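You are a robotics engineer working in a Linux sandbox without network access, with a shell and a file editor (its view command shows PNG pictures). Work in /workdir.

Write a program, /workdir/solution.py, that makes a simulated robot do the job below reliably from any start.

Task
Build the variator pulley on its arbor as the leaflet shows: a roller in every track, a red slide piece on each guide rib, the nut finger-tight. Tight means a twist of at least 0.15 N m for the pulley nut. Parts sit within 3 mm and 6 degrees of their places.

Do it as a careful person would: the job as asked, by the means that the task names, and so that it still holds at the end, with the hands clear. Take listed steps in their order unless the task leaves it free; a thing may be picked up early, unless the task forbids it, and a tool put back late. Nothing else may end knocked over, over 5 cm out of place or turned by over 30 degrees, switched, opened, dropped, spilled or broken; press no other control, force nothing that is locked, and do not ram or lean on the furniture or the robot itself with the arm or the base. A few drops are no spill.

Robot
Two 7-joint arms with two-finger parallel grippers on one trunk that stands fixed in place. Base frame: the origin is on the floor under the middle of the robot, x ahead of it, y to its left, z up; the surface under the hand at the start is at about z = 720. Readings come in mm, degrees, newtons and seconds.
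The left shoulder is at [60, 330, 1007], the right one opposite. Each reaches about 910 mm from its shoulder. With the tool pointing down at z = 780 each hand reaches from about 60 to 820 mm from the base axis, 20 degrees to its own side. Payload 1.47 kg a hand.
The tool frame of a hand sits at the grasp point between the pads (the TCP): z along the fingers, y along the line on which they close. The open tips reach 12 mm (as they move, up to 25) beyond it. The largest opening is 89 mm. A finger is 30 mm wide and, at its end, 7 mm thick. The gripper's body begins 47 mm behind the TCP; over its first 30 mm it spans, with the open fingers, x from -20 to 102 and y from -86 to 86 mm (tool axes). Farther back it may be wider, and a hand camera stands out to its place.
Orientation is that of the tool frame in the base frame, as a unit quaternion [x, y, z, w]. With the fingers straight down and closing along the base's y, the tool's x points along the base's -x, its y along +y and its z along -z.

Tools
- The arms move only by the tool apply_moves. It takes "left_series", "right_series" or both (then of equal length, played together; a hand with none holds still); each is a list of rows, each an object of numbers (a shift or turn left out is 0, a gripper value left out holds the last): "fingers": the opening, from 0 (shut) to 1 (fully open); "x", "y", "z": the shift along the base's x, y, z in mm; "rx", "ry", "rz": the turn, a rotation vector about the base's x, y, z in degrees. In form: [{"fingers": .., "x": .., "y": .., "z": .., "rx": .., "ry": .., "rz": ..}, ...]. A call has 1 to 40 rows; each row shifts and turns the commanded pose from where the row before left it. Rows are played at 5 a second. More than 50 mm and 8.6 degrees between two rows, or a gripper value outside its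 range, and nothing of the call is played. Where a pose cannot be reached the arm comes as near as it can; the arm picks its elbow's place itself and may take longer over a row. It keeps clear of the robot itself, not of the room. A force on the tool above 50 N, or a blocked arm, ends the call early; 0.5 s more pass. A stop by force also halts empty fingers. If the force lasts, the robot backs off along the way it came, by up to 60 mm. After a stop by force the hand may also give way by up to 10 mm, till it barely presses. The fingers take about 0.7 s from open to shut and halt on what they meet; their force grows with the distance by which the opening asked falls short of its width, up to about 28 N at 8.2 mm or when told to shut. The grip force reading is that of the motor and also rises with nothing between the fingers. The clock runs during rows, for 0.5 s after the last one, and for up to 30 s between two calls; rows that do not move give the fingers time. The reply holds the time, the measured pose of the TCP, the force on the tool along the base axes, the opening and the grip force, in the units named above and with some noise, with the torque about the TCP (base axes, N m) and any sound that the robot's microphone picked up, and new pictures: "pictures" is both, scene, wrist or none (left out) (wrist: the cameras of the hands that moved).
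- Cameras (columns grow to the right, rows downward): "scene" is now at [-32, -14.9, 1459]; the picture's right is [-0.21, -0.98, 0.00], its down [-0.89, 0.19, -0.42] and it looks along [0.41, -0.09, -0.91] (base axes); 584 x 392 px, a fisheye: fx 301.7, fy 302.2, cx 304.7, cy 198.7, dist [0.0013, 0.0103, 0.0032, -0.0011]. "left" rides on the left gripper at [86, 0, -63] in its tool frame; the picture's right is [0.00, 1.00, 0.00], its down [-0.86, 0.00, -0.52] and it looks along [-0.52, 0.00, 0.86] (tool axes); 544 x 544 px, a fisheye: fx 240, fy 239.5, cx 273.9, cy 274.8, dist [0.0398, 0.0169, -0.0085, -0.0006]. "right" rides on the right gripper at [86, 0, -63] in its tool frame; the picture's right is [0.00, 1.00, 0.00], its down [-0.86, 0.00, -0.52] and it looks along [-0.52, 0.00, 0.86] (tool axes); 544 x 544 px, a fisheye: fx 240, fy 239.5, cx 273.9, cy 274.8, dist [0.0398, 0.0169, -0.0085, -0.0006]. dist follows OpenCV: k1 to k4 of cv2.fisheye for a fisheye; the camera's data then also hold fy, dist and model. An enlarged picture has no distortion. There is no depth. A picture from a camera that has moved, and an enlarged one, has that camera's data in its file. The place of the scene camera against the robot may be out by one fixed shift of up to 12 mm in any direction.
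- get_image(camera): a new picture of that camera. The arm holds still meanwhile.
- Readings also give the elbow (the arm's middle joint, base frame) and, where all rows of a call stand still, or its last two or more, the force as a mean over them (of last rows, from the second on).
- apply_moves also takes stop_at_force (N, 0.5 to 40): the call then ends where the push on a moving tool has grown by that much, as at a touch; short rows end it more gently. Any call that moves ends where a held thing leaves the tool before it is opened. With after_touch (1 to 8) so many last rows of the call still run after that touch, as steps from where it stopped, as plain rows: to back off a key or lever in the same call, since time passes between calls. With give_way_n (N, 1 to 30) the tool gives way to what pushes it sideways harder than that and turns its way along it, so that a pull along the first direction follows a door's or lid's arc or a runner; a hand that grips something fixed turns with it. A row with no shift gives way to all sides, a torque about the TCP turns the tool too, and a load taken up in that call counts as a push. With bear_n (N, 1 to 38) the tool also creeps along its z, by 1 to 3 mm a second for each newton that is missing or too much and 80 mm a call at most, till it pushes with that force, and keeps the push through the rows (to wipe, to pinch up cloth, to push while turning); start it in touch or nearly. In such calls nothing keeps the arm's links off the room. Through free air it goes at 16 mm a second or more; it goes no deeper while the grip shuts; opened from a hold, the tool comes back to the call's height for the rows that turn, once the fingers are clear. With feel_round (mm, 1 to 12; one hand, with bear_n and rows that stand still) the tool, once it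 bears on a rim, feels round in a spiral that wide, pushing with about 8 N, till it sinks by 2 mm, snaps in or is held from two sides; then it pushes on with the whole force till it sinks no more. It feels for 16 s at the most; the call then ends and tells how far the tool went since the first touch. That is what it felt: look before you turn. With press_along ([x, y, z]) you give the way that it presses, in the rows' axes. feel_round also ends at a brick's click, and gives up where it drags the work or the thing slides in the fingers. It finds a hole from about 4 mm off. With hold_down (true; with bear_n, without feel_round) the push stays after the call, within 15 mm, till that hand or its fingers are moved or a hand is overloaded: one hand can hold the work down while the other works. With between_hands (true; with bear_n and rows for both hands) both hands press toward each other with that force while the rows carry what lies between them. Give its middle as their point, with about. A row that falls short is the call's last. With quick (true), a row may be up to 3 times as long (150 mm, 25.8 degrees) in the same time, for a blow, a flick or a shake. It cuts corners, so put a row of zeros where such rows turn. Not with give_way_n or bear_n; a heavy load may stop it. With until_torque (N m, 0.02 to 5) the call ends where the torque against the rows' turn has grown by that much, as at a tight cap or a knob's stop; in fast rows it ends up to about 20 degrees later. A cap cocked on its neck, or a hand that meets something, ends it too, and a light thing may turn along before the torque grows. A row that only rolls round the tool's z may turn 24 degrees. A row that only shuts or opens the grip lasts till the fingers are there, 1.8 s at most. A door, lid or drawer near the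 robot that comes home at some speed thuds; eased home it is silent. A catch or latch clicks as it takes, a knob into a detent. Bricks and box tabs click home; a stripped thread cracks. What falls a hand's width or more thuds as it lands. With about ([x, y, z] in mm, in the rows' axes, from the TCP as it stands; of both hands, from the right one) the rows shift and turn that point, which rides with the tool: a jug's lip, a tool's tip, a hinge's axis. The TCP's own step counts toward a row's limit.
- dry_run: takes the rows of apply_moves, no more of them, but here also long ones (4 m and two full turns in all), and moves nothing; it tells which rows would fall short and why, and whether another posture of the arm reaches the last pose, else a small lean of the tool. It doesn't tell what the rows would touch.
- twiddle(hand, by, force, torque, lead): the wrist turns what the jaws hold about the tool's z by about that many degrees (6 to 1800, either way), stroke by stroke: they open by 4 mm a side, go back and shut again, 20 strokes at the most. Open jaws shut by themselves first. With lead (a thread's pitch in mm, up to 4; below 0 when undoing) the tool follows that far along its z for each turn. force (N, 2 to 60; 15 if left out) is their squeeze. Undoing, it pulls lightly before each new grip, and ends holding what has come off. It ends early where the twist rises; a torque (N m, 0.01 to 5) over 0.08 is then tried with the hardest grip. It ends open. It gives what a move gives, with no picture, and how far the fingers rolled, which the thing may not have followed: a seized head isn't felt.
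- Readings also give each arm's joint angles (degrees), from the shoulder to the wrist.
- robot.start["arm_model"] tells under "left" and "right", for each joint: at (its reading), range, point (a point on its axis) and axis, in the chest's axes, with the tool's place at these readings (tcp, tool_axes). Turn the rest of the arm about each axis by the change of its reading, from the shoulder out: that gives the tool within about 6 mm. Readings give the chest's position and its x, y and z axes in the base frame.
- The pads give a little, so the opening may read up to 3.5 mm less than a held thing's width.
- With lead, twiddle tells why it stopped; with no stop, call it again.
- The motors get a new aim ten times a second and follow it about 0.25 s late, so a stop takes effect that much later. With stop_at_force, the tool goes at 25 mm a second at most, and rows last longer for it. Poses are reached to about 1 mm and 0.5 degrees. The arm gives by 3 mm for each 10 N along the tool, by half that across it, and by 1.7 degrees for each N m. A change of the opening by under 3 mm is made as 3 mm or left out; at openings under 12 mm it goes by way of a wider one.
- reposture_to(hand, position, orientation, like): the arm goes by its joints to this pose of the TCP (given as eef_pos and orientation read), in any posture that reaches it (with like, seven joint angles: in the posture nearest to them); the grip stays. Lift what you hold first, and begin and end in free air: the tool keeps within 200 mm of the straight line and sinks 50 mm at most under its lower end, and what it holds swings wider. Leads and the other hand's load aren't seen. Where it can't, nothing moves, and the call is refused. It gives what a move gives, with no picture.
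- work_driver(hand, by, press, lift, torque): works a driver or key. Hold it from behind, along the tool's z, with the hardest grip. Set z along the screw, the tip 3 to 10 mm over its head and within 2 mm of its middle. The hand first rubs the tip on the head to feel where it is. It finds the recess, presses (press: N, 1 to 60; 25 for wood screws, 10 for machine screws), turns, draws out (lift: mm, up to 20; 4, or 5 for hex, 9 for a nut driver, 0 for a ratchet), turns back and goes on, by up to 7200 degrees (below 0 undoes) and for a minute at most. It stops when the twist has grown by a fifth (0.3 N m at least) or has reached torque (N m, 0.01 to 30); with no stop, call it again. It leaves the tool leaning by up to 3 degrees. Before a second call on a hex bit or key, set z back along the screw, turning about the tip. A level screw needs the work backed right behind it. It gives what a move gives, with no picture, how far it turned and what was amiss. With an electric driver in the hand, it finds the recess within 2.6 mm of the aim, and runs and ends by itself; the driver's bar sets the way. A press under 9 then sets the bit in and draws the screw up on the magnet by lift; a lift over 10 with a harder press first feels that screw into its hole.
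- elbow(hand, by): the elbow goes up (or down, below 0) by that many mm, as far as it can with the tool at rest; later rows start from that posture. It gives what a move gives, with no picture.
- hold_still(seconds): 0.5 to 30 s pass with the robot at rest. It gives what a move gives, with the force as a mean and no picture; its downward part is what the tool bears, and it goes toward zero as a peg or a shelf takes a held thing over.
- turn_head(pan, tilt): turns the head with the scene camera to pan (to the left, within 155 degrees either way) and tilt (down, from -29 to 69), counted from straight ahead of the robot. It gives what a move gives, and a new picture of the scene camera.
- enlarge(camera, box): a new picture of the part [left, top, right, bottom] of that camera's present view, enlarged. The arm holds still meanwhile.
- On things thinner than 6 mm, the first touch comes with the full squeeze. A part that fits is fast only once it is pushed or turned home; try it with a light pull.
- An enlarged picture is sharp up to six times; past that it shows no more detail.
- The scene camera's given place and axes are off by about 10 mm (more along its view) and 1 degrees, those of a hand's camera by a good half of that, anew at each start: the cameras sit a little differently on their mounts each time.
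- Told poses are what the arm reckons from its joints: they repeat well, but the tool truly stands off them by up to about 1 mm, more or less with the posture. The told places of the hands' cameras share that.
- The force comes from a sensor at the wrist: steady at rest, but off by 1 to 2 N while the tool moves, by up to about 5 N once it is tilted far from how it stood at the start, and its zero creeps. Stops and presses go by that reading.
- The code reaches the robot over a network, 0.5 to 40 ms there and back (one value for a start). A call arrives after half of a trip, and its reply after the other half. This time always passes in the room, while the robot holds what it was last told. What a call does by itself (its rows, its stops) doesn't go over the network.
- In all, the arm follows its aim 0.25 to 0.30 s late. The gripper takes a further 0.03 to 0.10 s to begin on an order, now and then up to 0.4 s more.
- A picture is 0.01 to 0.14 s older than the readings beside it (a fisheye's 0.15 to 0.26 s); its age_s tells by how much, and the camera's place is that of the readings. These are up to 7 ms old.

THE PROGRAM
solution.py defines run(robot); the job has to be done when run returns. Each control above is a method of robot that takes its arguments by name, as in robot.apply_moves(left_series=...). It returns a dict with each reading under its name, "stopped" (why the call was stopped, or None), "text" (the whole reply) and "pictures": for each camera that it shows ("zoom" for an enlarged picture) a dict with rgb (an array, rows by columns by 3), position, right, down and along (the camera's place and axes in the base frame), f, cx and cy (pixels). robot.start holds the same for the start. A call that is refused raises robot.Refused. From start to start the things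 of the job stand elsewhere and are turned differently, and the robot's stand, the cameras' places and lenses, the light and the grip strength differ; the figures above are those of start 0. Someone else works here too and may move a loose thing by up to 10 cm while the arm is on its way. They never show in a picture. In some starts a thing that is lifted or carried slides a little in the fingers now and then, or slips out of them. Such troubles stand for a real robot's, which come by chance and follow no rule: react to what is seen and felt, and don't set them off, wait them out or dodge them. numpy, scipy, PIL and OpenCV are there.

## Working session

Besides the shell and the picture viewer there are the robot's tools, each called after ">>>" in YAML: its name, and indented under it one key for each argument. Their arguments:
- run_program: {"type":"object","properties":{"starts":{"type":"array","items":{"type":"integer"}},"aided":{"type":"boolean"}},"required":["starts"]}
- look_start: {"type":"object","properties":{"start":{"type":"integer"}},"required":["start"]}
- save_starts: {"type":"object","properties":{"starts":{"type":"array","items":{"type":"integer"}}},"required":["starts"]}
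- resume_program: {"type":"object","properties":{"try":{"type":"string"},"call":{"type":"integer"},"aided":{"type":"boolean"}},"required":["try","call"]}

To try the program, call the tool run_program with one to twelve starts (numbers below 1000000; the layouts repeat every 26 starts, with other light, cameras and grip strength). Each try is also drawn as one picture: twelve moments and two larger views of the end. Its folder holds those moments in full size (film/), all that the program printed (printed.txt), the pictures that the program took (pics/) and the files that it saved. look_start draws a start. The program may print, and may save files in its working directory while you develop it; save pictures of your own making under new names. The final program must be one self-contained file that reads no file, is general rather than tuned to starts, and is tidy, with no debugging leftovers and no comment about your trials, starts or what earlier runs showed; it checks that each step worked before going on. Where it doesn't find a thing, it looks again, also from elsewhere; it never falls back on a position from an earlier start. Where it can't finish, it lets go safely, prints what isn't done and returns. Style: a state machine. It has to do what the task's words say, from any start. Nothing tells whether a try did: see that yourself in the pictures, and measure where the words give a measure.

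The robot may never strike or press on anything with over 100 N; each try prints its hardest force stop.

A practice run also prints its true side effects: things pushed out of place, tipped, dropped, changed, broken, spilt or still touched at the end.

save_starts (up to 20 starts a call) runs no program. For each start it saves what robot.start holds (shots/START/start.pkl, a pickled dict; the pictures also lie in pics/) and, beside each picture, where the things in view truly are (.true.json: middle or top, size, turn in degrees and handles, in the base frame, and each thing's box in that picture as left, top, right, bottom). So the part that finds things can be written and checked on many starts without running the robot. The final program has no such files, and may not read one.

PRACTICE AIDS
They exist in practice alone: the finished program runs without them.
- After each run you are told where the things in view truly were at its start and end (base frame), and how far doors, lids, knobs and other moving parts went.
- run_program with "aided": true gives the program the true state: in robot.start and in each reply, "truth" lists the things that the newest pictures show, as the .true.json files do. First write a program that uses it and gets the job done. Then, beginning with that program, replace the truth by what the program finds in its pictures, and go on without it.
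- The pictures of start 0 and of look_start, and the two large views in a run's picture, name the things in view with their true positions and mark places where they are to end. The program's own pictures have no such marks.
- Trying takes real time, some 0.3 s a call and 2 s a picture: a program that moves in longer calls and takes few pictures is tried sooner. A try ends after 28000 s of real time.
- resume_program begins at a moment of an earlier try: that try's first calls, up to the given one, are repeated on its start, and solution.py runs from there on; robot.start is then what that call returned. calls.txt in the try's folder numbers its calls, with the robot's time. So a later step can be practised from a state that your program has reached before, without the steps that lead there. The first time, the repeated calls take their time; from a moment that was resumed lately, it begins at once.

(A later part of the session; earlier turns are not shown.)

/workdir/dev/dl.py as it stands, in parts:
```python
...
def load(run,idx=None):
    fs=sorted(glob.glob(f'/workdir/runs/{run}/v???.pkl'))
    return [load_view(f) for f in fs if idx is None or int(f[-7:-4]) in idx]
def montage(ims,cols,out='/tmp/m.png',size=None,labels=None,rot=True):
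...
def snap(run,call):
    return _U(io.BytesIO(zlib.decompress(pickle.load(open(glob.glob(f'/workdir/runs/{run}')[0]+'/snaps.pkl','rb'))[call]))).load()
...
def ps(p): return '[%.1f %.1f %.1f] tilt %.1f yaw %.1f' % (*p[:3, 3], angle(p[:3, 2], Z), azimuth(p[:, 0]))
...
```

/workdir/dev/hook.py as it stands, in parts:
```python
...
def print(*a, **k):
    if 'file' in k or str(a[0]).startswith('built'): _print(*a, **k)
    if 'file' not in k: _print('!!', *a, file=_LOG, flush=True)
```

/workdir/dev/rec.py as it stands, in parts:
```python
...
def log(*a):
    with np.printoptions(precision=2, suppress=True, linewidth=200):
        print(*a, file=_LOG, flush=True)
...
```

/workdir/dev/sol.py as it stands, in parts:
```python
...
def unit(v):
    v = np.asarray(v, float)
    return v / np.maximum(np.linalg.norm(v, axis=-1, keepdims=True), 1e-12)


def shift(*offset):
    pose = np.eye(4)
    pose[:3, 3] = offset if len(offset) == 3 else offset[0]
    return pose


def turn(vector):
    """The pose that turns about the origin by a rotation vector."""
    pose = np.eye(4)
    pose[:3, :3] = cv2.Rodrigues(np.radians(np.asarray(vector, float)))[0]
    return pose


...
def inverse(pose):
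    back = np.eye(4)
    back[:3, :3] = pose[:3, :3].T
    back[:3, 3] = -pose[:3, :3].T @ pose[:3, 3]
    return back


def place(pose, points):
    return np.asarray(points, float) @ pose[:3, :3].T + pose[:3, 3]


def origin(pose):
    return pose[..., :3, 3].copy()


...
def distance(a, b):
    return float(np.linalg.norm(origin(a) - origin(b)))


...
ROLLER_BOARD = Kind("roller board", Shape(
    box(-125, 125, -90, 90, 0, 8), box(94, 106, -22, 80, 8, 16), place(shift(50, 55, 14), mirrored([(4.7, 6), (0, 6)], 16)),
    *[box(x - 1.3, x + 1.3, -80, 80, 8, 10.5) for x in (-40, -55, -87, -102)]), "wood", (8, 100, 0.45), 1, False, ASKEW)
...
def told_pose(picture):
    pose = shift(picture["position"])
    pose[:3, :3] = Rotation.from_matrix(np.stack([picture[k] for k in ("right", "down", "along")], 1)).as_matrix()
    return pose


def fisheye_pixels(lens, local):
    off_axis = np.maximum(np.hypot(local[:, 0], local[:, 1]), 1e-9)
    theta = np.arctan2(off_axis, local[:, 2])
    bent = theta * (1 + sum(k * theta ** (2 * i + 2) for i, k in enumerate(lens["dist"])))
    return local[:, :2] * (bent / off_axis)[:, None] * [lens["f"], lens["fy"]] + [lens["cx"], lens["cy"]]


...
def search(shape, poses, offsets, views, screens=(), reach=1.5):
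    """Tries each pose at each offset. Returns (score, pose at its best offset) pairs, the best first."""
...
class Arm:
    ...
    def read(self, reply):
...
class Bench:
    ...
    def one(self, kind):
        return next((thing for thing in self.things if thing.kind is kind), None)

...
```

View /workdir/runs/030_start105/film/11_850s.png

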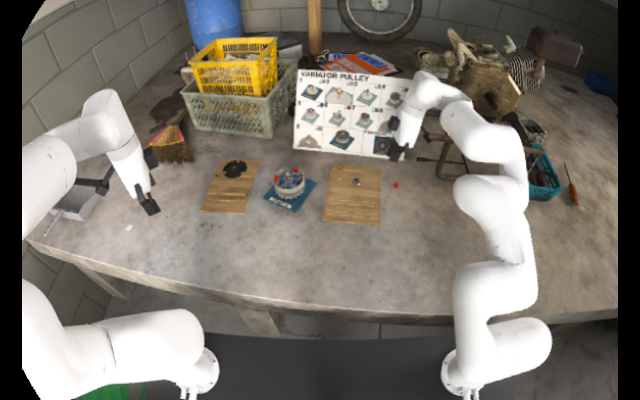

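```bash
cd /workdir && python3 -c "
import cv2,numpy as np
a=cv2.imread('runs/030_start105/pics/013_scene.png');b=cv2.imread('runs/030_start111/pics/013_scene.png')
cv2.imwrite('/tmp/m.png',cv2.resize(np.vstack([a[:300],b[:300]]),None,fx=2,fy=2,interpolation=cv2.INTER_CUBIC))"; ls runs/030_start105/pics | wc -l;  ls runs/030_start111/pics | wc -l
```

```text
222
256[ WARN:0@0.014] global loadsave.cpp:275 findDecoder imread_('runs/030_start111/pics/013_scene.png'): can't open/read file: check file path/integrity
Traceback (most recent call last):
  File "<string>", line 4, in <module>
    cv2.imwrite('/tmp/m.png',cv2.resize(np.vstack([a[:300],b[:300]]),None,fx=2,fy=2,interpolation=cv2.INTER_CUBIC))
                                                           ~^^^^^^
TypeError: 'NoneType' object is not subscriptable
```

View /tmp/m.png

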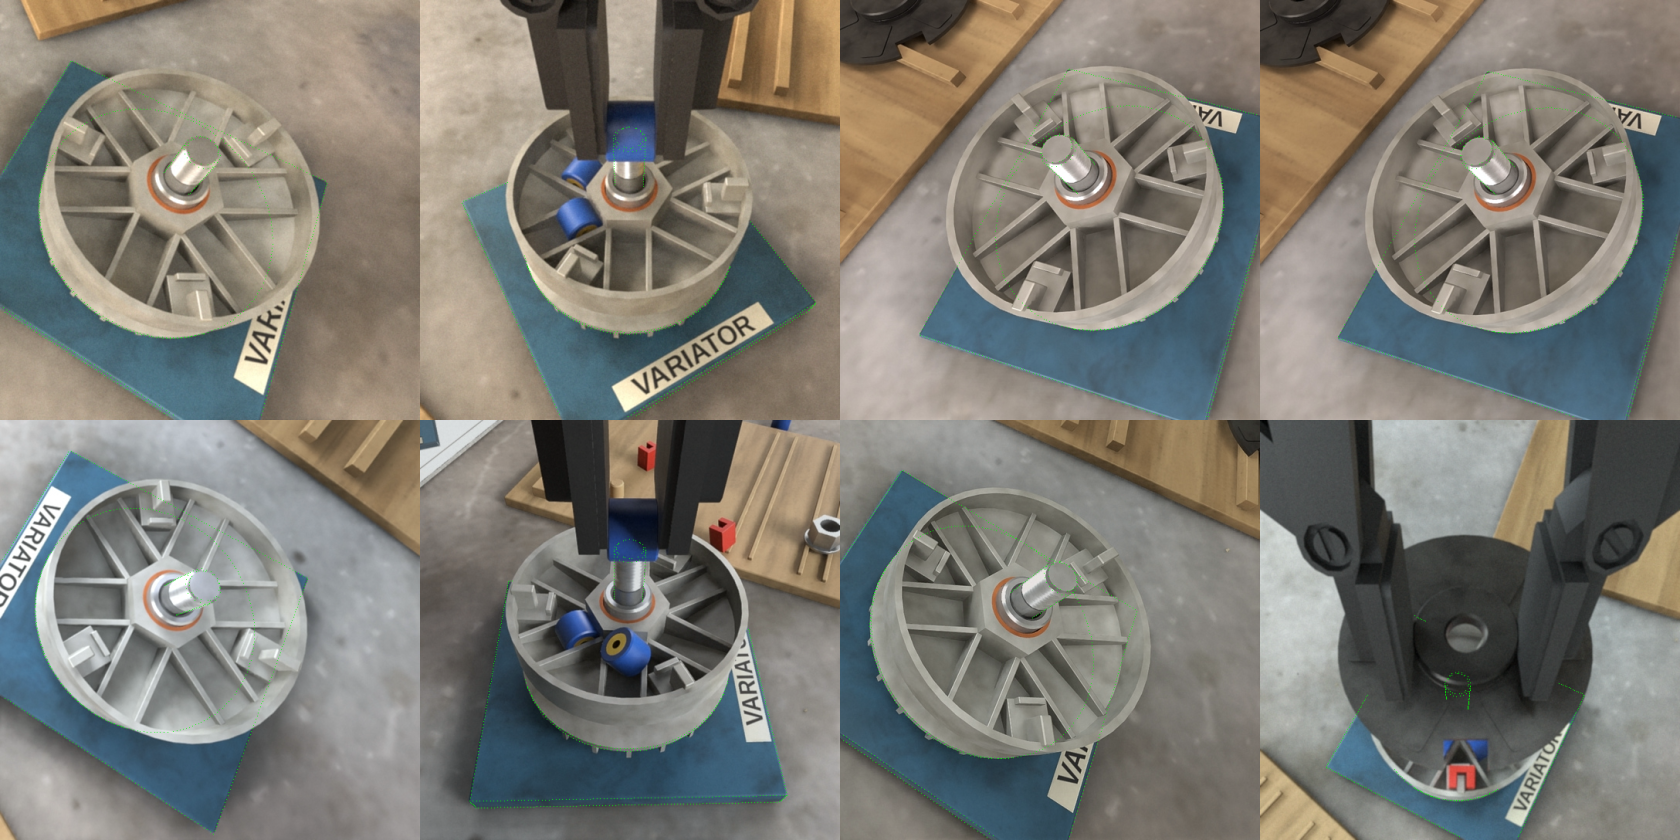

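```bash
cd /workdir && grep -n "roller board" runs/030_start105/log.txt | head -5; ls runs/030_start111/pics | grep scene; dev/py <<'E'
j=snap('030_start105',451)
for t in j.bench.things: print(t.kind.name, ps(t.pose))
V=load('030_start105',[98,99,100,101])+load('030_start111',[24,25,26])
for v in V: print(v.n, ts(v.tool))
montage([v.rgb for v in V],4,size=400)
E
cat dev/src/20_view* | head -90
```

```text
12:   locate roller board [644. -79. 728.] [650.6 -78.9 720.1] tilt 0.2 yaw -6.5 score 0.65 t 0.5
17:   locate roller board [715. 355. 728.] [687.6 341.2 718.8] tilt 0.1 yaw -3.0 score 0.14 t 0.6
000_scene.json
000_scene.png
012_scene.json
012_scene.png
slide piece [757.9 -196.9 725.5] tilt 88.6 yaw 73.9
washer [756.7 -34.4 737.6] tilt 0.0 yaw 0.0
nut [693.6 -85.6 728.2] tilt 0.3 yaw 60.9
arbor [655.2 134.5 719.6] tilt 0.1 yaw -116.2
pulley board [686.9 351.4 720.0] tilt 0.2 yaw -3.0
roller board [650.6 -78.9 720.1] tilt 0.2 yaw -6.5
98 [654.9 -171.4 832.7] spin -105 lean 20@11
99 [779.7 -207.2 873.6] spin -105 lean 20@11
100 [696.3 -258.7 841.0] spin -20 lean 10@12
101 [741.7 -129.6 852.9] spin -20 lean 10@11
24 [620.1 -315.7 863.0] spin 20 lean 0@-118
25 [661.1 -424.4 863.3] spin 89 lean 0@-141
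26 [520.0 -423.7 863.8] spin 89 lean 0@-141
# ---------------------------------------------------------------- pictures

def told_pose(picture):
    pose = shift(picture["position"])
    pose[:3, :3] = Rotation.from_matrix(np.stack([picture[k] for k in ("right", "down", "along")], 1)).as_matrix()
    return pose


def fisheye_pixels(lens, local):
    off_axis = np.maximum(np.hypot(local[:, 0], local[:, 1]), 1e-9)
    theta = np.arctan2(off_axis, local[:, 2])
    bent = theta * (1 + sum(k * theta ** (2 * i + 2) for i, k in enumerate(lens["dist"])))
    return local[:, :2] * (bent / off_axis)[:, None] * [lens["f"], lens["fy"]] + [lens["cx"], lens["cy"]]


def sample(image, pixels):
    """Bilinear values of an image at an array of pixels of shape (rows, columns, 2)."""
    return cv2.remap(image, pixels.astype(np.float32), None, cv2.INTER_LINEAR)


class View:
    """An enlarged picture with its pinhole camera, and the tool pose, opening and load of its hand."""

    def __init__(self, picture, mount_error):
        self.rgb = np.ascontiguousarray(picture["rgb"])
        self.f, self.centre = picture["f"], np.array([picture["cx"], picture["cy"]])
        self.told = told_pose(picture)
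        self.pose = self.told @ mount_error
        self.tool = self.opening = self.load = self.grey = None
        self.gradients, self.cache = {}, {}

    def project(self, points):
        local = place(inverse(self.pose), points)
        return self.centre + self.f * local[..., :2] / np.maximum(local[..., 2:], 1.0)

    def inside(self, pixels, margin=2.0):
        return ((pixels >= margin) & (pixels <= np.subtract(self.rgb.shape[1::-1], 1 + margin))).all(-1)

    def rays(self, pixels):
        flat = (np.asarray(pixels, float) - self.centre) / self.f
        return unit(np.concatenate([flat, np.ones_like(flat[..., :1])], -1) @ self.pose[:3, :3].T)

    def on_level(self, pixels, z):
        """Where the pixels' rays reach the height z."""
        rays, eye = self.rays(pixels), origin(self.pose)
        return eye + rays * (z - eye[2]) / np.minimum(rays[..., 2:], -1e-3)

    def scale(self, point):
        """Pixels to the mm at a point."""
        return self.f / max(place(inverse(self.pose), point)[2], 1.0)

    def gradient(self, blur):
        """The colour gradients along columns and rows, in units of the picture's own grain."""
        if blur not in self.gradients:
            smooth = cv2.GaussianBlur(np.log(self.rgb.astype(np.float32) + 30), (0, 0), blur)
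            dx, dy = (cv2.Sobel(smooth, cv2.CV_32F, *order) / 8 for order in ((1, 0), (0, 1)))
            grain = max(float(np.median(np.sqrt((dx ** 2 + dy ** 2).sum(2)))), 0.004 / blur)
            self.gradients[blur] = dx / grain, dy / grain
        return self.gradients[blur]

    def contrast(self, pixels, normals, offsets, blur):
        """How strong an edge across the normals is at each offset from the pixels."""
        spots = pixels[:, None] + offsets[:, None] * normals[:, None]
        dx, dy = (sample(g, spots) for g in self.gradient(blur))
        nx, ny = (normals[:, k, None, None].astype(np.float32) for k in range(2))
        across = np.sqrt(((dx * nx + dy * ny) ** 2).sum(2))
        along = np.sqrt(((dx * ny - dy * nx) ** 2).sum(2))
        return across, np.maximum(across - 1.5 * along, 0)

    def crests(self):
        """How clear an edge runs through each pixel (0 to 1), and twice the angle of its normal."""
        if "crests" not in self.cache:
            dx, dy = self.gradient(1.3)
            cosine, sine = (dx ** 2 - dy ** 2).sum(2), 2 * (dx * dy).sum(2)
            power, doubled = np.hypot(cosine, sine), np.arctan2(sine, cosine)
            grid = np.indices(power.shape)[::-1].transpose(1, 2, 0)
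            normal = np.stack([np.cos(doubled / 2), np.sin(doubled / 2)], -1)
            crest = (power >= sample(power, grid + normal)) & (power >= sample(power, grid - normal))
            self.cache["crests"] = crest * power / (power + 25), doubled
        return self.cache["crests"]

    def nearness(self, reach):
        """For each of eight directions of the normal, how near a clear edge is: 0 to 1, fading over reach pixels."""
        reach = max(2, round(reach))
        if reach not in self.cache:
            clear, doubled = self.crests()
            disc = cv2.getStructuringElement(cv2.MORPH_ELLIPSE, (reach | 1, reach | 1))
            layers = [cv2.dilate(clear * np.maximum(np.cos(doubled - k * math.pi / 4), 0) ** 3, disc) for k in range(8)]
            self.cache[reach] = np.float16([cv2.GaussianBlur(layer, (0, 0), reach / 3) for layer in layers])
        return self.cache[reach]
```

View /tmp/m.png

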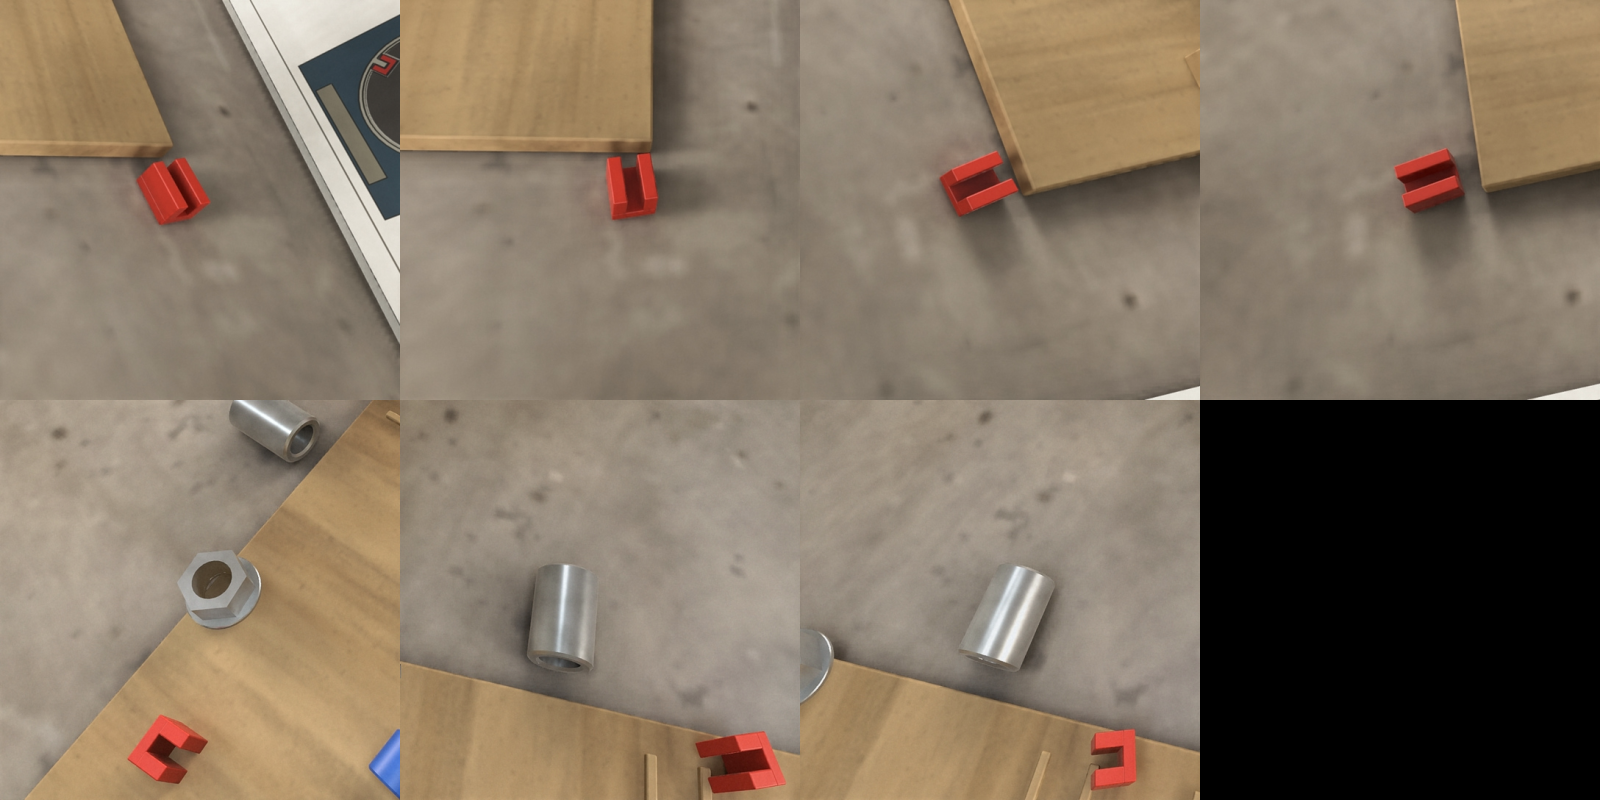

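```bash
cd /workdir && cat > dev/sc.py <<'E'
import json,re,os
from dl import *
def scene(run):
    r=glob.glob('/workdir/runs/'+run)[0]
    f=sorted(glob.glob(r+'/pics/*_scene.png'))[1]; n=int(os.path.basename(f)[:3])
    L=json.load(open(f[:-3]+'json')); L['rgb']=cv2.imread(f)[...,::-1].copy()
    zf=r+'/pics/%03d_zoom.png'%(n+1); Zm=json.load(open(zf[:-3]+'json')); Zm['rgb']=cv2.imread(zf)[...,::-1].copy()
    S=pickle.load(open(r+'/snaps.pkl','rb')); j=snap(run,sorted(S)[4])
    return L,Zm,j
E
dev/py <<'E'
from sc import *
ims=[]
for s in (105,111,107,113,118,120):
    L,Zm,j=scene('030_start%d'%s)
    b=j.bench.one(ROLLER_BOARD).pose
    print(s,ps(b),list(L.keys()) if s==105 else '')
    # virtual pinhole camera at the true eye, aimed by board frame
    eye=np.array(L['position']); tgt=place(b,(200,-150,100)); z=unit(tgt-eye); x=unit(np.cross(z,Z)); y=np.cross(z,x)
    W,H,f=800,480,900
    g=np.indices((H,W))[::-1].transpose(1,2,0)-[W/2,H/2]
    rays=(g[...,:1]*x+g[...,1:]*y)/f+z
    px=fisheye_pixels(L,(rays.reshape(-1,3))@told_pose(L)[:3,:3]).reshape(H,W,2)
    im=cv2.remap(L['rgb'],px.astype(np.float32),None,cv2.INTER_CUBIC)
    def pr(P): 
        d=place(b,P)-eye; return tuple(int(v) for v in (W/2+f*d@x/(d@z),H/2+f*d@y/(d@z)))
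    def poly(Ps,c):
        for a,bb in zip(Ps,Ps[1:]+Ps[:1]): cv2.line(im,pr(a),pr(bb),c,1)
    poly([(180,-200,0),(180,265,0),(384,265,240),(384,-200,240)],(0,255,0))
    poly([(100,-250,0),(500,-250,0),(500,-800,0),(100,-800,0)],(255,0,255))
    poly([(125,90,8),(125,-90,8),(-125,-90,8),(-125,90,8)],(255,255,0))
    ims.append(im)
montage(ims,2,rot=False)
E
```

```text
105 [650.6 -78.9 720.1] tilt 0.2 yaw -6.5 ['position', 'right', 'down', 'along', 'f', 'cx', 'cy', 'fy', 'dist', 'model', 'age_s', 'rgb']
111 [634.0 -286.1 720.0] tilt 0.2 yaw -13.2 
107 [691.5 -116.5 720.8] tilt 0.1 yaw 6.5 
113 [642.1 2.2 720.1] tilt 0.1 yaw -7.4 
118 [652.7 -258.0 720.0] tilt 0.1 yaw -5.9 
120 [613.4 -152.7 719.4] tilt 0.1 yaw 2.7 
```

View /tmp/m.png

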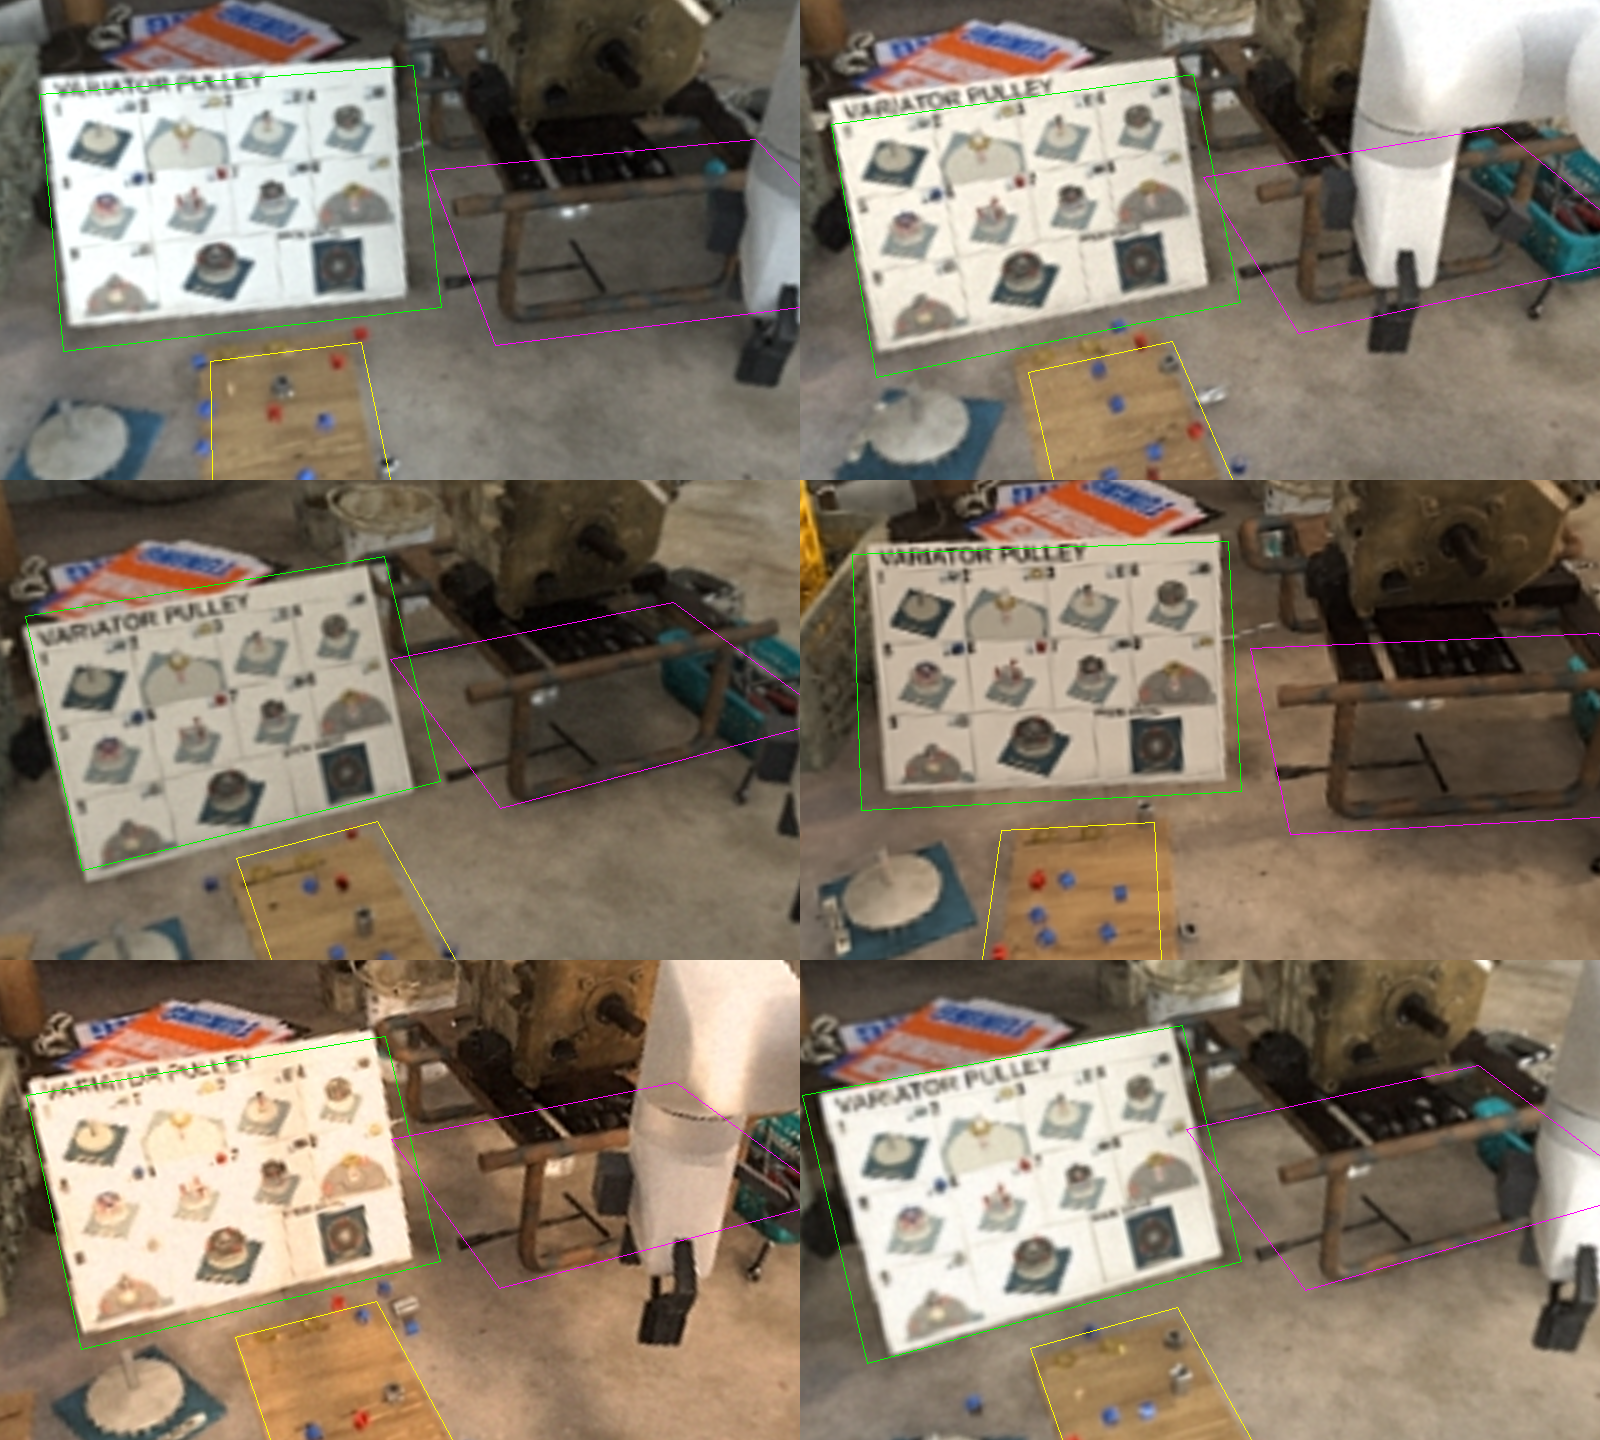

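```bash
cd /workdir && cat dev/mk; cat dev/hooks.py 2>/dev/null | head -150; grep -n "^== " runs/030_start105/log.txt | head -5
```

```text
#!/usr/bin/env python3
"""dev/mk [run call] [-e 'python code']: dev build with hooks, optionally resuming a snapshot"""
import sys,subprocess,pickle,base64
a=sys.argv[1:];extra=''
if '-e' in a: i=a.index('-e');extra=a[i+1];a=a[:i]
subprocess.run(['python3','/workdir/dev/build.py','/workdir/dev/rec.py','/workdir/dev/hook.py'],check=True)
with open('/workdir/solution.py','a') as f:
    if a: f.write('RESUME = %r\n'%base64.b64encode(pickle.load(open(f'/workdir/runs/{a[0]}/snaps.pkl','rb'))[int(a[1])]))
    if a: f.write('FIRST = %d\n'%int(a[-1]))
    f.write(extra+'\n')
compile(open('/workdir/solution.py').read(),'s','exec')
1:== PREPARE washer 0 call 0 clock 0 real 0
8:== SURVEY washer 0 call 10 clock 15.5 real 15
31:== CHOOSE washer 0 call 45 clock 62.4 real 69
32:== PLAN washer 0 call 45 clock 62.4 real 69
37:== PICK washer 0 call 51 clock 68.6 real 79
```

```bash
cd /workdir && cat dev/hook.py dev/rec.py
```

```text
import io as _io, base64 as _b64, zlib as _zlib, traceback as _tb
_KINDS = {k.name: k for k in (*SMALL_PARTS, *BIG_THINGS)}
_R = [None]; _JOB = [None]
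class _P(_pickle.Pickler):
    def persistent_id(s, o):
        if isinstance(o, Kind): return ('k', o.name)
        if isinstance(o, Seat): return ('s', SEATS.index(o))
        if isinstance(o, Tap): return ('r',)
        if isinstance(o, State): return ('e', o.name)
        if isinstance(o, type) and o.__name__ in globals() and globals()[o.__name__] is o: return ('c', o.__name__)
        if isinstance(o, np.ndarray) and o.dtype == np.uint8 and o.ndim == 3: return ('i', o.shape)
class _U(_pickle.Unpickler):
    def persistent_load(s, p):
        return {'k': lambda: _KINDS[p[1]], 's': lambda: SEATS[p[1]], 'r': lambda: _R[0], 'e': lambda: State[p[1]], 'c': lambda: globals()[p[1]], 'i': lambda: np.zeros(p[1], np.uint8)}[p[0]]()
def _ps(p):
    return '[%.1f %.1f %.1f] tilt %.1f yaw %.1f' % (*p[:3, 3], angle(p[:3, 2], Z), azimuth(p[:, 0]))
def _ts(p):
    s, l = spin_and_lean(p)
    return '[%.1f %.1f %.1f] spin %.0f lean %.0f@%.0f' % (*p[:3, 3], s, np.linalg.norm(l), azimuth(p[:, 2]))
def _dp(a, b):
    d = inverse(a) @ b
    return 'd[%.2f %.2f %.2f] r[%.1f %.1f %.1f]' % (*d[:3, 3], *rotation_vector(d))
def _wrap(owner, name, after):
    old = owner[name] if isinstance(owner, dict) else getattr(owner, name)
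    def new(*a, **k):
        t = _time.process_time(); r = old(*a, **k); after(r, _time.process_time() - t, *a); return r
    owner.__setitem__(name, new) if isinstance(owner, dict) else setattr(owner, name, new)
_FITS = []
def _hooks():
    G = globals()
    _wrap(Arm, 'look', lambda v, t, arm, pts, *a: log('   view', save_view(v, arm=arm.name, P=np.array(pts), grey=v.grey, call=_R[0].n, state=_JOB[0].state.name), 'call', _R[0].n, np.round(pts[0])))
    _wrap(G, 'fit', lambda r, t, shape, pose, *a: _FITS.append((shape, pose, r)))
    _wrap(G, 'true_mount', lambda r, t, v, m: log('   mount', _dp(m, r[0]), '%.2f' % r[1]))
    _wrap(G, 'locate', lambda r, t, kind, point, *a: (log('   locate', kind.name, np.round(point), _ps(r.pose), 'score %.2f' % r.score, 't %.1f' % t), _FITS.clear()))
    _wrap(G, 'pose_in_hand', lambda r, t, kind, e, *a: (log('   in hand', kind.name, 'd', origin(r[0]) - origin(e), 'r', rotation_vector(r[0] @ inverse(e)), 'score %.2f' % r[1]), _FITS.clear()))
    _wrap(G, 'plan_carry', lambda c, t, *a: log('   plan', *((c.arm.name, c.thing.kind.name, 'w', c.grips.width, 'seat' if c.to_seat else 'STAGE', 'pick', _ts(c.pick), 'put', _ts(c.put), 'part in tool', origin(inverse(c.pick) @ c.thing.pose)) if c else (None,)), 't %.1f' % t))
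    def fits(tag):
        def show(r, t, *a):
            for shape, pose, (p, sc) in _FITS[:2]: log('  ', tag, *[n for n, k in _KINDS.items() if k.shape is shape], _ps(p), _dp(pose, p), 'score %.2f' % sc)
            _FITS.clear()
        return show
    _wrap(Bench, 'track_assembly', fits('track')); _wrap(Bench, 'sight', lambda r, t, b, s, *a: (_FITS.clear(), log('   sight', r.kind.name, _ps(r.pose), _dp(b.seat_pose(s), r.pose), 'score %.2f' % r.score))); _wrap(Bench, 'study', lambda *a: _FITS.clear()); _wrap(G, 'plan_nudge', lambda r, t, *a: log('   nudge', _ts(r[0]), _ts(r[1]), 't %.1f' % t))
    _wrap(Bench, 'note_leads', lambda r, t, b, v, *a: (v.tool is None and save_view(v, grey=v.grey, arm='head'), log('   leads', *['%s(%.0f,%.0f)%.1f' % (l.colour, *l.point[:2], l.likeness) for l in b.leads])))
    _wrap(Job, 'replan_put', lambda r, t, j: log('   put', j.carry.to_seat, _ts(j.carry.put)))
RESUME = None; STOP = lambda job: False; ON_RESUME = lambda job: None
def run(robot):
    robot = _R[0] = Tap(robot); _hooks()
    if RESUME:
        robot.n = FIRST
        job = _U(_io.BytesIO(_zlib.decompress(_b64.b64decode(RESUME)))).load()
        for arm in job.arms:
            if arm.name + '_eef_pos' in robot.start: arm.read(robot.start)
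        _JOB[0] = job; ON_RESUME(job)
    else: job = _JOB[0] = Job(robot)
    snaps = {}; t0 = _time.time()
    try:
        while job.state is not State.DONE:
            b = _io.BytesIO(); _P(b).dump(job); snaps[robot.n] = _zlib.compress(b.getvalue()); _pickle.dump(snaps, open('snaps.pkl', 'wb'))
            log('==', job.state.name, job.seat and '%s %d' % (job.seat.kind.name, SEATS.index(job.seat)), 'call', robot.n, 'clock', robot.clock, 'real %.0f' % (_time.time() - t0))
            if STOP(job) or _os.path.exists('/workdir/STOP'): break
            job.step()
    except Exception:
        log(_tb.format_exc()); print(_tb.format_exc()[-500:])
    print('built', len(job.bench.built))
_print = print
def print(*a, **k):
    if 'file' in k or str(a[0]).startswith('built'): _print(*a, **k)
    if 'file' not in k: _print('!!', *a, file=_LOG, flush=True)
import pickle as _pickle, os as _os, time as _time
_LOG = open('log.txt', 'w')
_CALLS = open('moves.txt', 'w')
def log(*a):
    with np.printoptions(precision=2, suppress=True, linewidth=200):
        print(*a, file=_LOG, flush=True)
_NV = [0]
def save_view(v, **k):
    _NV[0] += 1
    jpg = cv2.imencode('.jpg', v.rgb, [cv2.IMWRITE_JPEG_QUALITY, 97, cv2.IMWRITE_JPEG_SAMPLING_FACTOR, cv2.IMWRITE_JPEG_SAMPLING_FACTOR_444])[1]
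    _pickle.dump(dict(jpg=jpg, f=v.f, centre=v.centre, told=v.told, pose=v.pose, tool=v.tool, opening=v.opening, **k), open('v%03d.pkl' % _NV[0], 'wb'))
    return _NV[0]
class Tap:
    def __init__(s, robot):
        s._r = robot; s.start = robot.start; s.Refused = robot.Refused; s.n = 0; s.truth = robot.start.get('truth'); s.clock = 0
    def __getattr__(s, name):
        def call(**k):
            try:
                r = getattr(s._r, name)(**k)
            except s.Refused as e:
                s.n += 1; print(s.n, name, 'REFUSED', e, file=_CALLS, flush=True); raise
            s.n += 1
            if r.get('truth'): s.truth = r['truth']
            s.clock = r.get('clock', s.clock)
            h = k.get('hand') or k.get('camera') or ('left' if 'left_series' in k else 'right' if 'right_series' in k else getattr(s, 'h', 'left'))
            s.h = h
            a = {x: y for x, y in k.items() if not x.endswith('series')}
            rows = k.get(h + '_series')
            if rows: a['rows'] = len(rows); a['sum'] = [round(sum(w.get(c, 0) for w in rows), 1) for c in ('x', 'y', 'z', 'rx', 'ry', 'rz')]; a['f'] = [round(w['fingers'] * 88.8, 1) for w in rows if 'fingers' in w]
            extra = [l for l in r['text'].split('\n') if not l.startswith(('left_', 'right_', 'clock', 'chest', 'head pan')) and 'joints allow' not in l and 'times; it has' not in l]
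            print(s.n, s.clock, name, h, a, '->', *[r.get(h + x) for x in ('_eef_pos', '_force', '_wrist_torque', '_grip_width', '_grasp_force', '_joint angles') if h + x in r], ' | '.join(extra), file=_CALLS, flush=True)
            return r
        return call
```

```bash
cd /workdir && dev/mk 030_start105 45 -e '
def ON_RESUME(j):
    b=j.bench.one(ROLLER_BOARD).pose
    for arm,ys,tg in ((j.arms[1],(-40,-130,-220,-310,-400,-490),((230,-30,110),(170,-380,150),(200,-480,330))),(j.arms[0],(150,240,330,420,510,600),((230,150,110),(250,400,150),(100,650,80)))):
        j.take_turn(arm)
        for k,y in enumerate(ys):
          for x,z in ((-130,200),(-90,290))[::1-2*(k%2)]:
            for spin in (130,-130,110,-110,90):
                p=tool_pose(place(b,(x,y,z)),spin*arm.sense,(0,-40,0))
                if np.isfinite(arm.strain(p)) and arm.posture(p) is not None: break
            else: continue
            arm.travel(p,j.bench.relief()); arm.rest_for()
            for t in tg: arm.look([place(b,t)],190)
    j.state=State.DONE
'
```

```text
(no output)
```

>>> resume_program:
  try: "030_start105"
  call: 45

```text
start 105: the program ran to its end; ended at 128 s after 86 calls; force stops 0; side effects: none; picture: runs/031_start105/film.png
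truly, at the start (base frame, mm): pulley arbor middle [655.0, 135.0, 769.0], turned -116.0 degrees; pulley washer middle [757.0, -34.0, 737.0], turned -96.0 degrees; pulley washer middle [751.0, -89.0, 737.0], turned -96.0 degrees; steel sleeve middle [544.0, -168.0, 735.0], turned -66.0 degrees; sliding pulley middle [595.0, 342.0, 749.0], turned 54.0 degrees; roller weight middle [754.0, 0.0, 736.0], turned 100.0 degrees; roller weight middle [507.0, -59.0, 726.0], turned 156.0 degrees; roller weight middle [679.0, 0.0, 736.0], turned -137.0 degrees; roller weight middle [556.0, -84.0, 737.0], turned 126.0 degrees; roller weight middle [624.0, -120.0, 736.0], turned -18.0 degrees; roller weight middle [623.0, 12.0, 736.0], turned 152.0 degrees; slide piece middle [758.0, -195.0, 725.0], turned -11.0 degrees; slide piece middle [710.0, -155.0, 736.0], turned -23.0 degrees; slide piece middle [651.0, -70.0, 736.0], turned 158.0 degrees; ramp plate middle [751.0, 348.0, 741.0], turned -93.0 degrees; pulley nut middle [694.0, -85.0, 734.0], turned 31.0 degrees
truly, at the end (base frame, mm): pulley arbor middle [655.0, 135.0, 769.0], turned -116.0 degrees; pulley washer middle [757.0, -34.0, 737.0], turned -96.0 degrees; pulley washer middle [751.0, -89.0, 737.0], turned -96.0 degrees; steel sleeve middle [544.0, -168.0, 735.0], turned -66.0 degrees; sliding pulley middle [595.0, 342.0, 749.0], turned 54.0 degrees; roller weight middle [754.0, 0.0, 736.0], turned 100.0 degrees; roller weight middle [507.0, -59.0, 726.0], turned 156.0 degrees; roller weight middle [679.0, 0.0, 736.0], turned -137.0 degrees; roller weight middle [556.0, -84.0, 737.0], turned 126.0 degrees; roller weight middle [624.0, -120.0, 736.0], turned -18.0 degrees; roller weight middle [623.0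, 12.0, 736.0], turned 152.0 degrees; slide piece middle [758.0, -195.0, 725.0], turned -11.0 degrees; slide piece middle [710.0, -155.0, 736.0], turned -23.0 degrees; slide piece middle [651.0, -70.0, 736.0], turned 158.0 degrees; ramp plate middle [751.0, 348.0, 741.0], turned -93.0 degrees; pulley nut middle [694.0, -85.0, 734.0], turned 31.0 degrees
built 0
```

```bash
cd /workdir && dev/py <<'E'
j=snap('030_start105',45); b=j.bench.one(ROLLER_BOARD).pose
V=load('031_start105'); print(len(V), V[0].rgb.shape)
sift=cv2.SIFT_create(4000,contrastThreshold=0.012)
F=[]
for v in V:
    g=cv2.cvtColor(v.rgb,cv2.COLOR_RGB2GRAY); g=(255*(g/255.)**0.6).astype(np.uint8)
    k,d=sift.detectAndCompute(g,None); px=np.array([p.pt for p in k]); F.append((px,d,v.rays(px)))
bf=cv2.BFMatcher(); P=[];C=[]
for i in range(len(V)):
    for k in range(i+1,min(i+16,len(V))):
        a,c=V[i],V[k]
        if a.arm!=c.arm or not 60<distance(a.pose,c.pose)<220 or (k-i)%3: continue
        m=[x for x,y in bf.knnMatch(F[i][1],F[k][1],2) if x.distance<0.72*y.distance]
        if not m: continue
        qi=[x.queryIdx for x in m]; r1=F[i][2][qi]; r2=F[k][2][[x.trainIdx for x in m]]
        o1,o2=origin(a.pose),origin(c.pose); n=np.cross(r1,r2); nn=(n*n).sum(1)+1e-12
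        t1=(np.cross(o2-o1,r2)*n).sum(1)/nn; t2=(np.cross(o2-o1,r1)*n).sum(1)/nn
        p1=o1+r1*t1[:,None]; p2=o2+r2*t2[:,None]
        ok=(np.linalg.norm(p1-p2,axis=1)<1.6)&(t1>170)&(t2>170)&(t1<900)&(nn>0.015)
        P+=list(place(inverse(b),(p1+p2)[ok]/2)); px=F[i][0][qi][ok].astype(int); C+=list(a.rgb[px[:,1],px[:,0]])
P=np.array(P);C=np.array(C); np.savez('/workdir/dev/cloud.npz',P=P,C=C); print(len(P))
im=np.full((1150,1700,3),255,np.uint8)
for x in range(-200,601,100): cv2.line(im,(0,650-x),(1700,650-x),(220,220,220)); cv2.putText(im,str(x),(0,650-x),0,.4,(0,0,0))
for y in range(-800,801,100): cv2.line(im,(850-y,0),(850-y,850),(220,220,220)); cv2.putText(im,str(y),(850-y,15),0,.4,(0,0,0))
col=cv2.applyColorMap(np.uint8(np.clip(P[:,2]/400,0,1)*255)[None],cv2.COLORMAP_TURBO)[0][:,::-1]
for i in np.argsort(P[:,2]):
    p=P[i]
    if p[2]>15 and p[0]>-200: cv2.circle(im,(int(850-p[1]),int(650-p[0])),2,col[i].tolist(),-1)
for z in range(0,401,50): cv2.putText(im,str(z),(100+z*2,880),0,.6,cv2.applyColorMap(np.uint8([[z/400*255]]),cv2.COLORMAP_TURBO)[0,0,::-1].tolist(),2)
cv2.imwrite('/tmp/m.png',im[:900,:,::-1])
s=(P[:,1]>-150)&(P[:,1]<230)&(P[:,0]>160)&(P[:,0]<400)&(P[:,2]>10)
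Q=P[s]
for _ in range(8):
    A=np.c_[np.ones(len(Q)),Q[:,1],Q[:,2]]; w=np.linalg.lstsq(A,Q[:,0],rcond=None)[0]; r=A@w-Q[:,0]; Q=Q[abs(r)<2*r.std()+1]
print(w,r.std(),len(Q),Q.min(0),Q.max(0))
montage([V[i].rgb for i in (6,7,8,19,20,45,46,59)],4,out='/tmp/n.png',size=400)
E
```

```text
51 (544, 544, 3)
16384
[186.18   0.04   0.58] 1.5777464867970012 9614 [ 190.72 -149.79   10.26] [348.32 229.96 267.07]Traceback (most recent call last):
  File "<string>", line 37, in <module>
    montage([V[i].rgb for i in (6,7,8,19,20,45,46,59)],4,out='/tmp/n.png',size=400)
             ~^^^
IndexError: list index out of range
```

View /tmp/m.png

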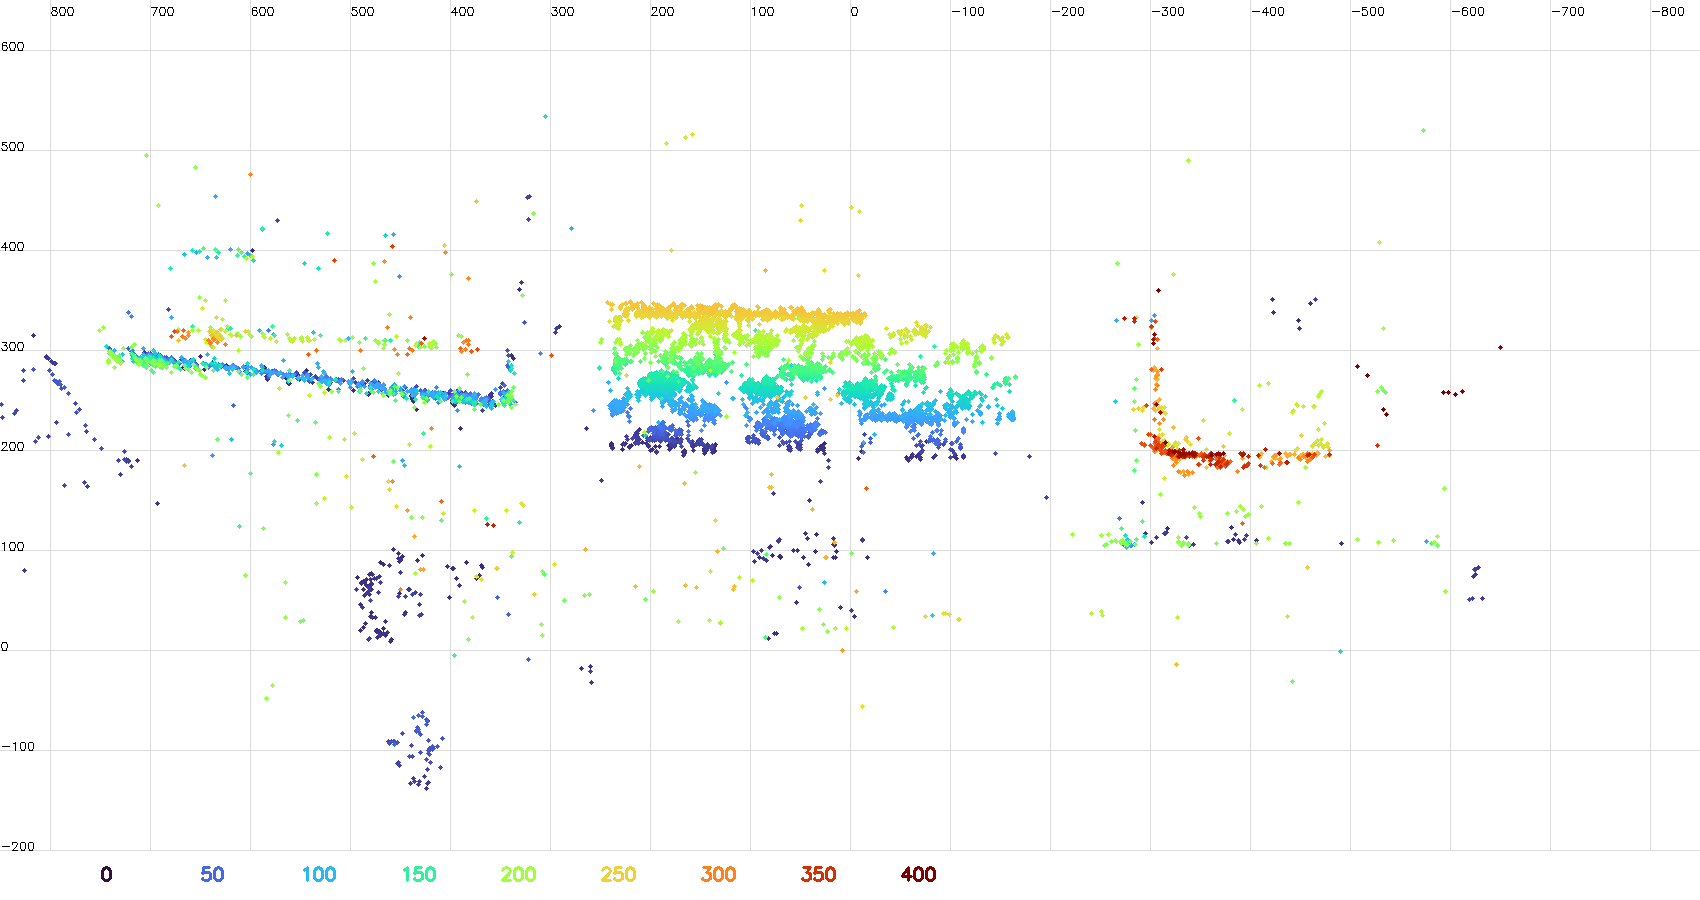

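View /tmp/n.png

```text
The path /tmp/n.png does not exist. Please provide a valid path.
```

```bash
cd /workdir && dev/py <<'E'
import json,re
seen={}
for r in sorted(glob.glob('/workdir/runs/0[23]*/log.txt')):
    s=int(re.search(r'start(\d+)',r).group(1))%26
    m=[x for x in re.findall(r'locate roller board \[.*?\] \[(\S+) (\S+) \S+\] tilt \S+ yaw (\S+) score (\S+)',open(r).read()) if float(x[3])>0.35]
    if m: seen[s]=[float(x) for x in m[0]]
for s,(x,y,yaw,_) in sorted(seen.items()):
    b=shift(x,y,720)@turn(yaw*Z); T={}
    for f in glob.glob(f'/workdir/shots/{s}/pics/*.true.json'):
        d=json.load(open(f)); d=d if isinstance(d,list) else d.get('things',d)
        for t in d:
            if t['name'] in('cover bolt','oil plug','pulley arbor'): T.setdefault(t['name'],set()).add(tuple(place(inverse(b),t.get('middle') or t.get('top')).round().tolist()))
    print(s,yaw,{k:sorted(v)[:2] for k,v in sorted(T.items())})
V=load('031_start105')
montage([V[i].rgb for i in (4,7,13,20,44,47)],3,size=540)
E
```

```text
Traceback (most recent call last):
  File "<string>", line 13, in <module>
    if t['name'] in('cover bolt','oil plug','pulley arbor'): T.setdefault(t['name'],set()).add(tuple(place(inverse(b),t.get('middle') or t.get('top')).round().tolist()))
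                                                                                                     ~~~~~^^^^^^^^^^^^^^^^^^^^^^^^^^^^^^^^^^^^^^^^^^^^
  File "/workdir/dev/sol.py", line 61, in place
    return np.asarray(points, float) @ pose[:3, :3].T + pose[:3, 3]
           ~~~~~~~~~~~~~~~~~~~~~~~~~~^~~~~~~~~~~~~~~~
ValueError: matmul: Input operand 0 does not have enough dimensions (has 0, gufunc core with signature (n?,k),(k,m?)->(n?,m?) requires 1)
```

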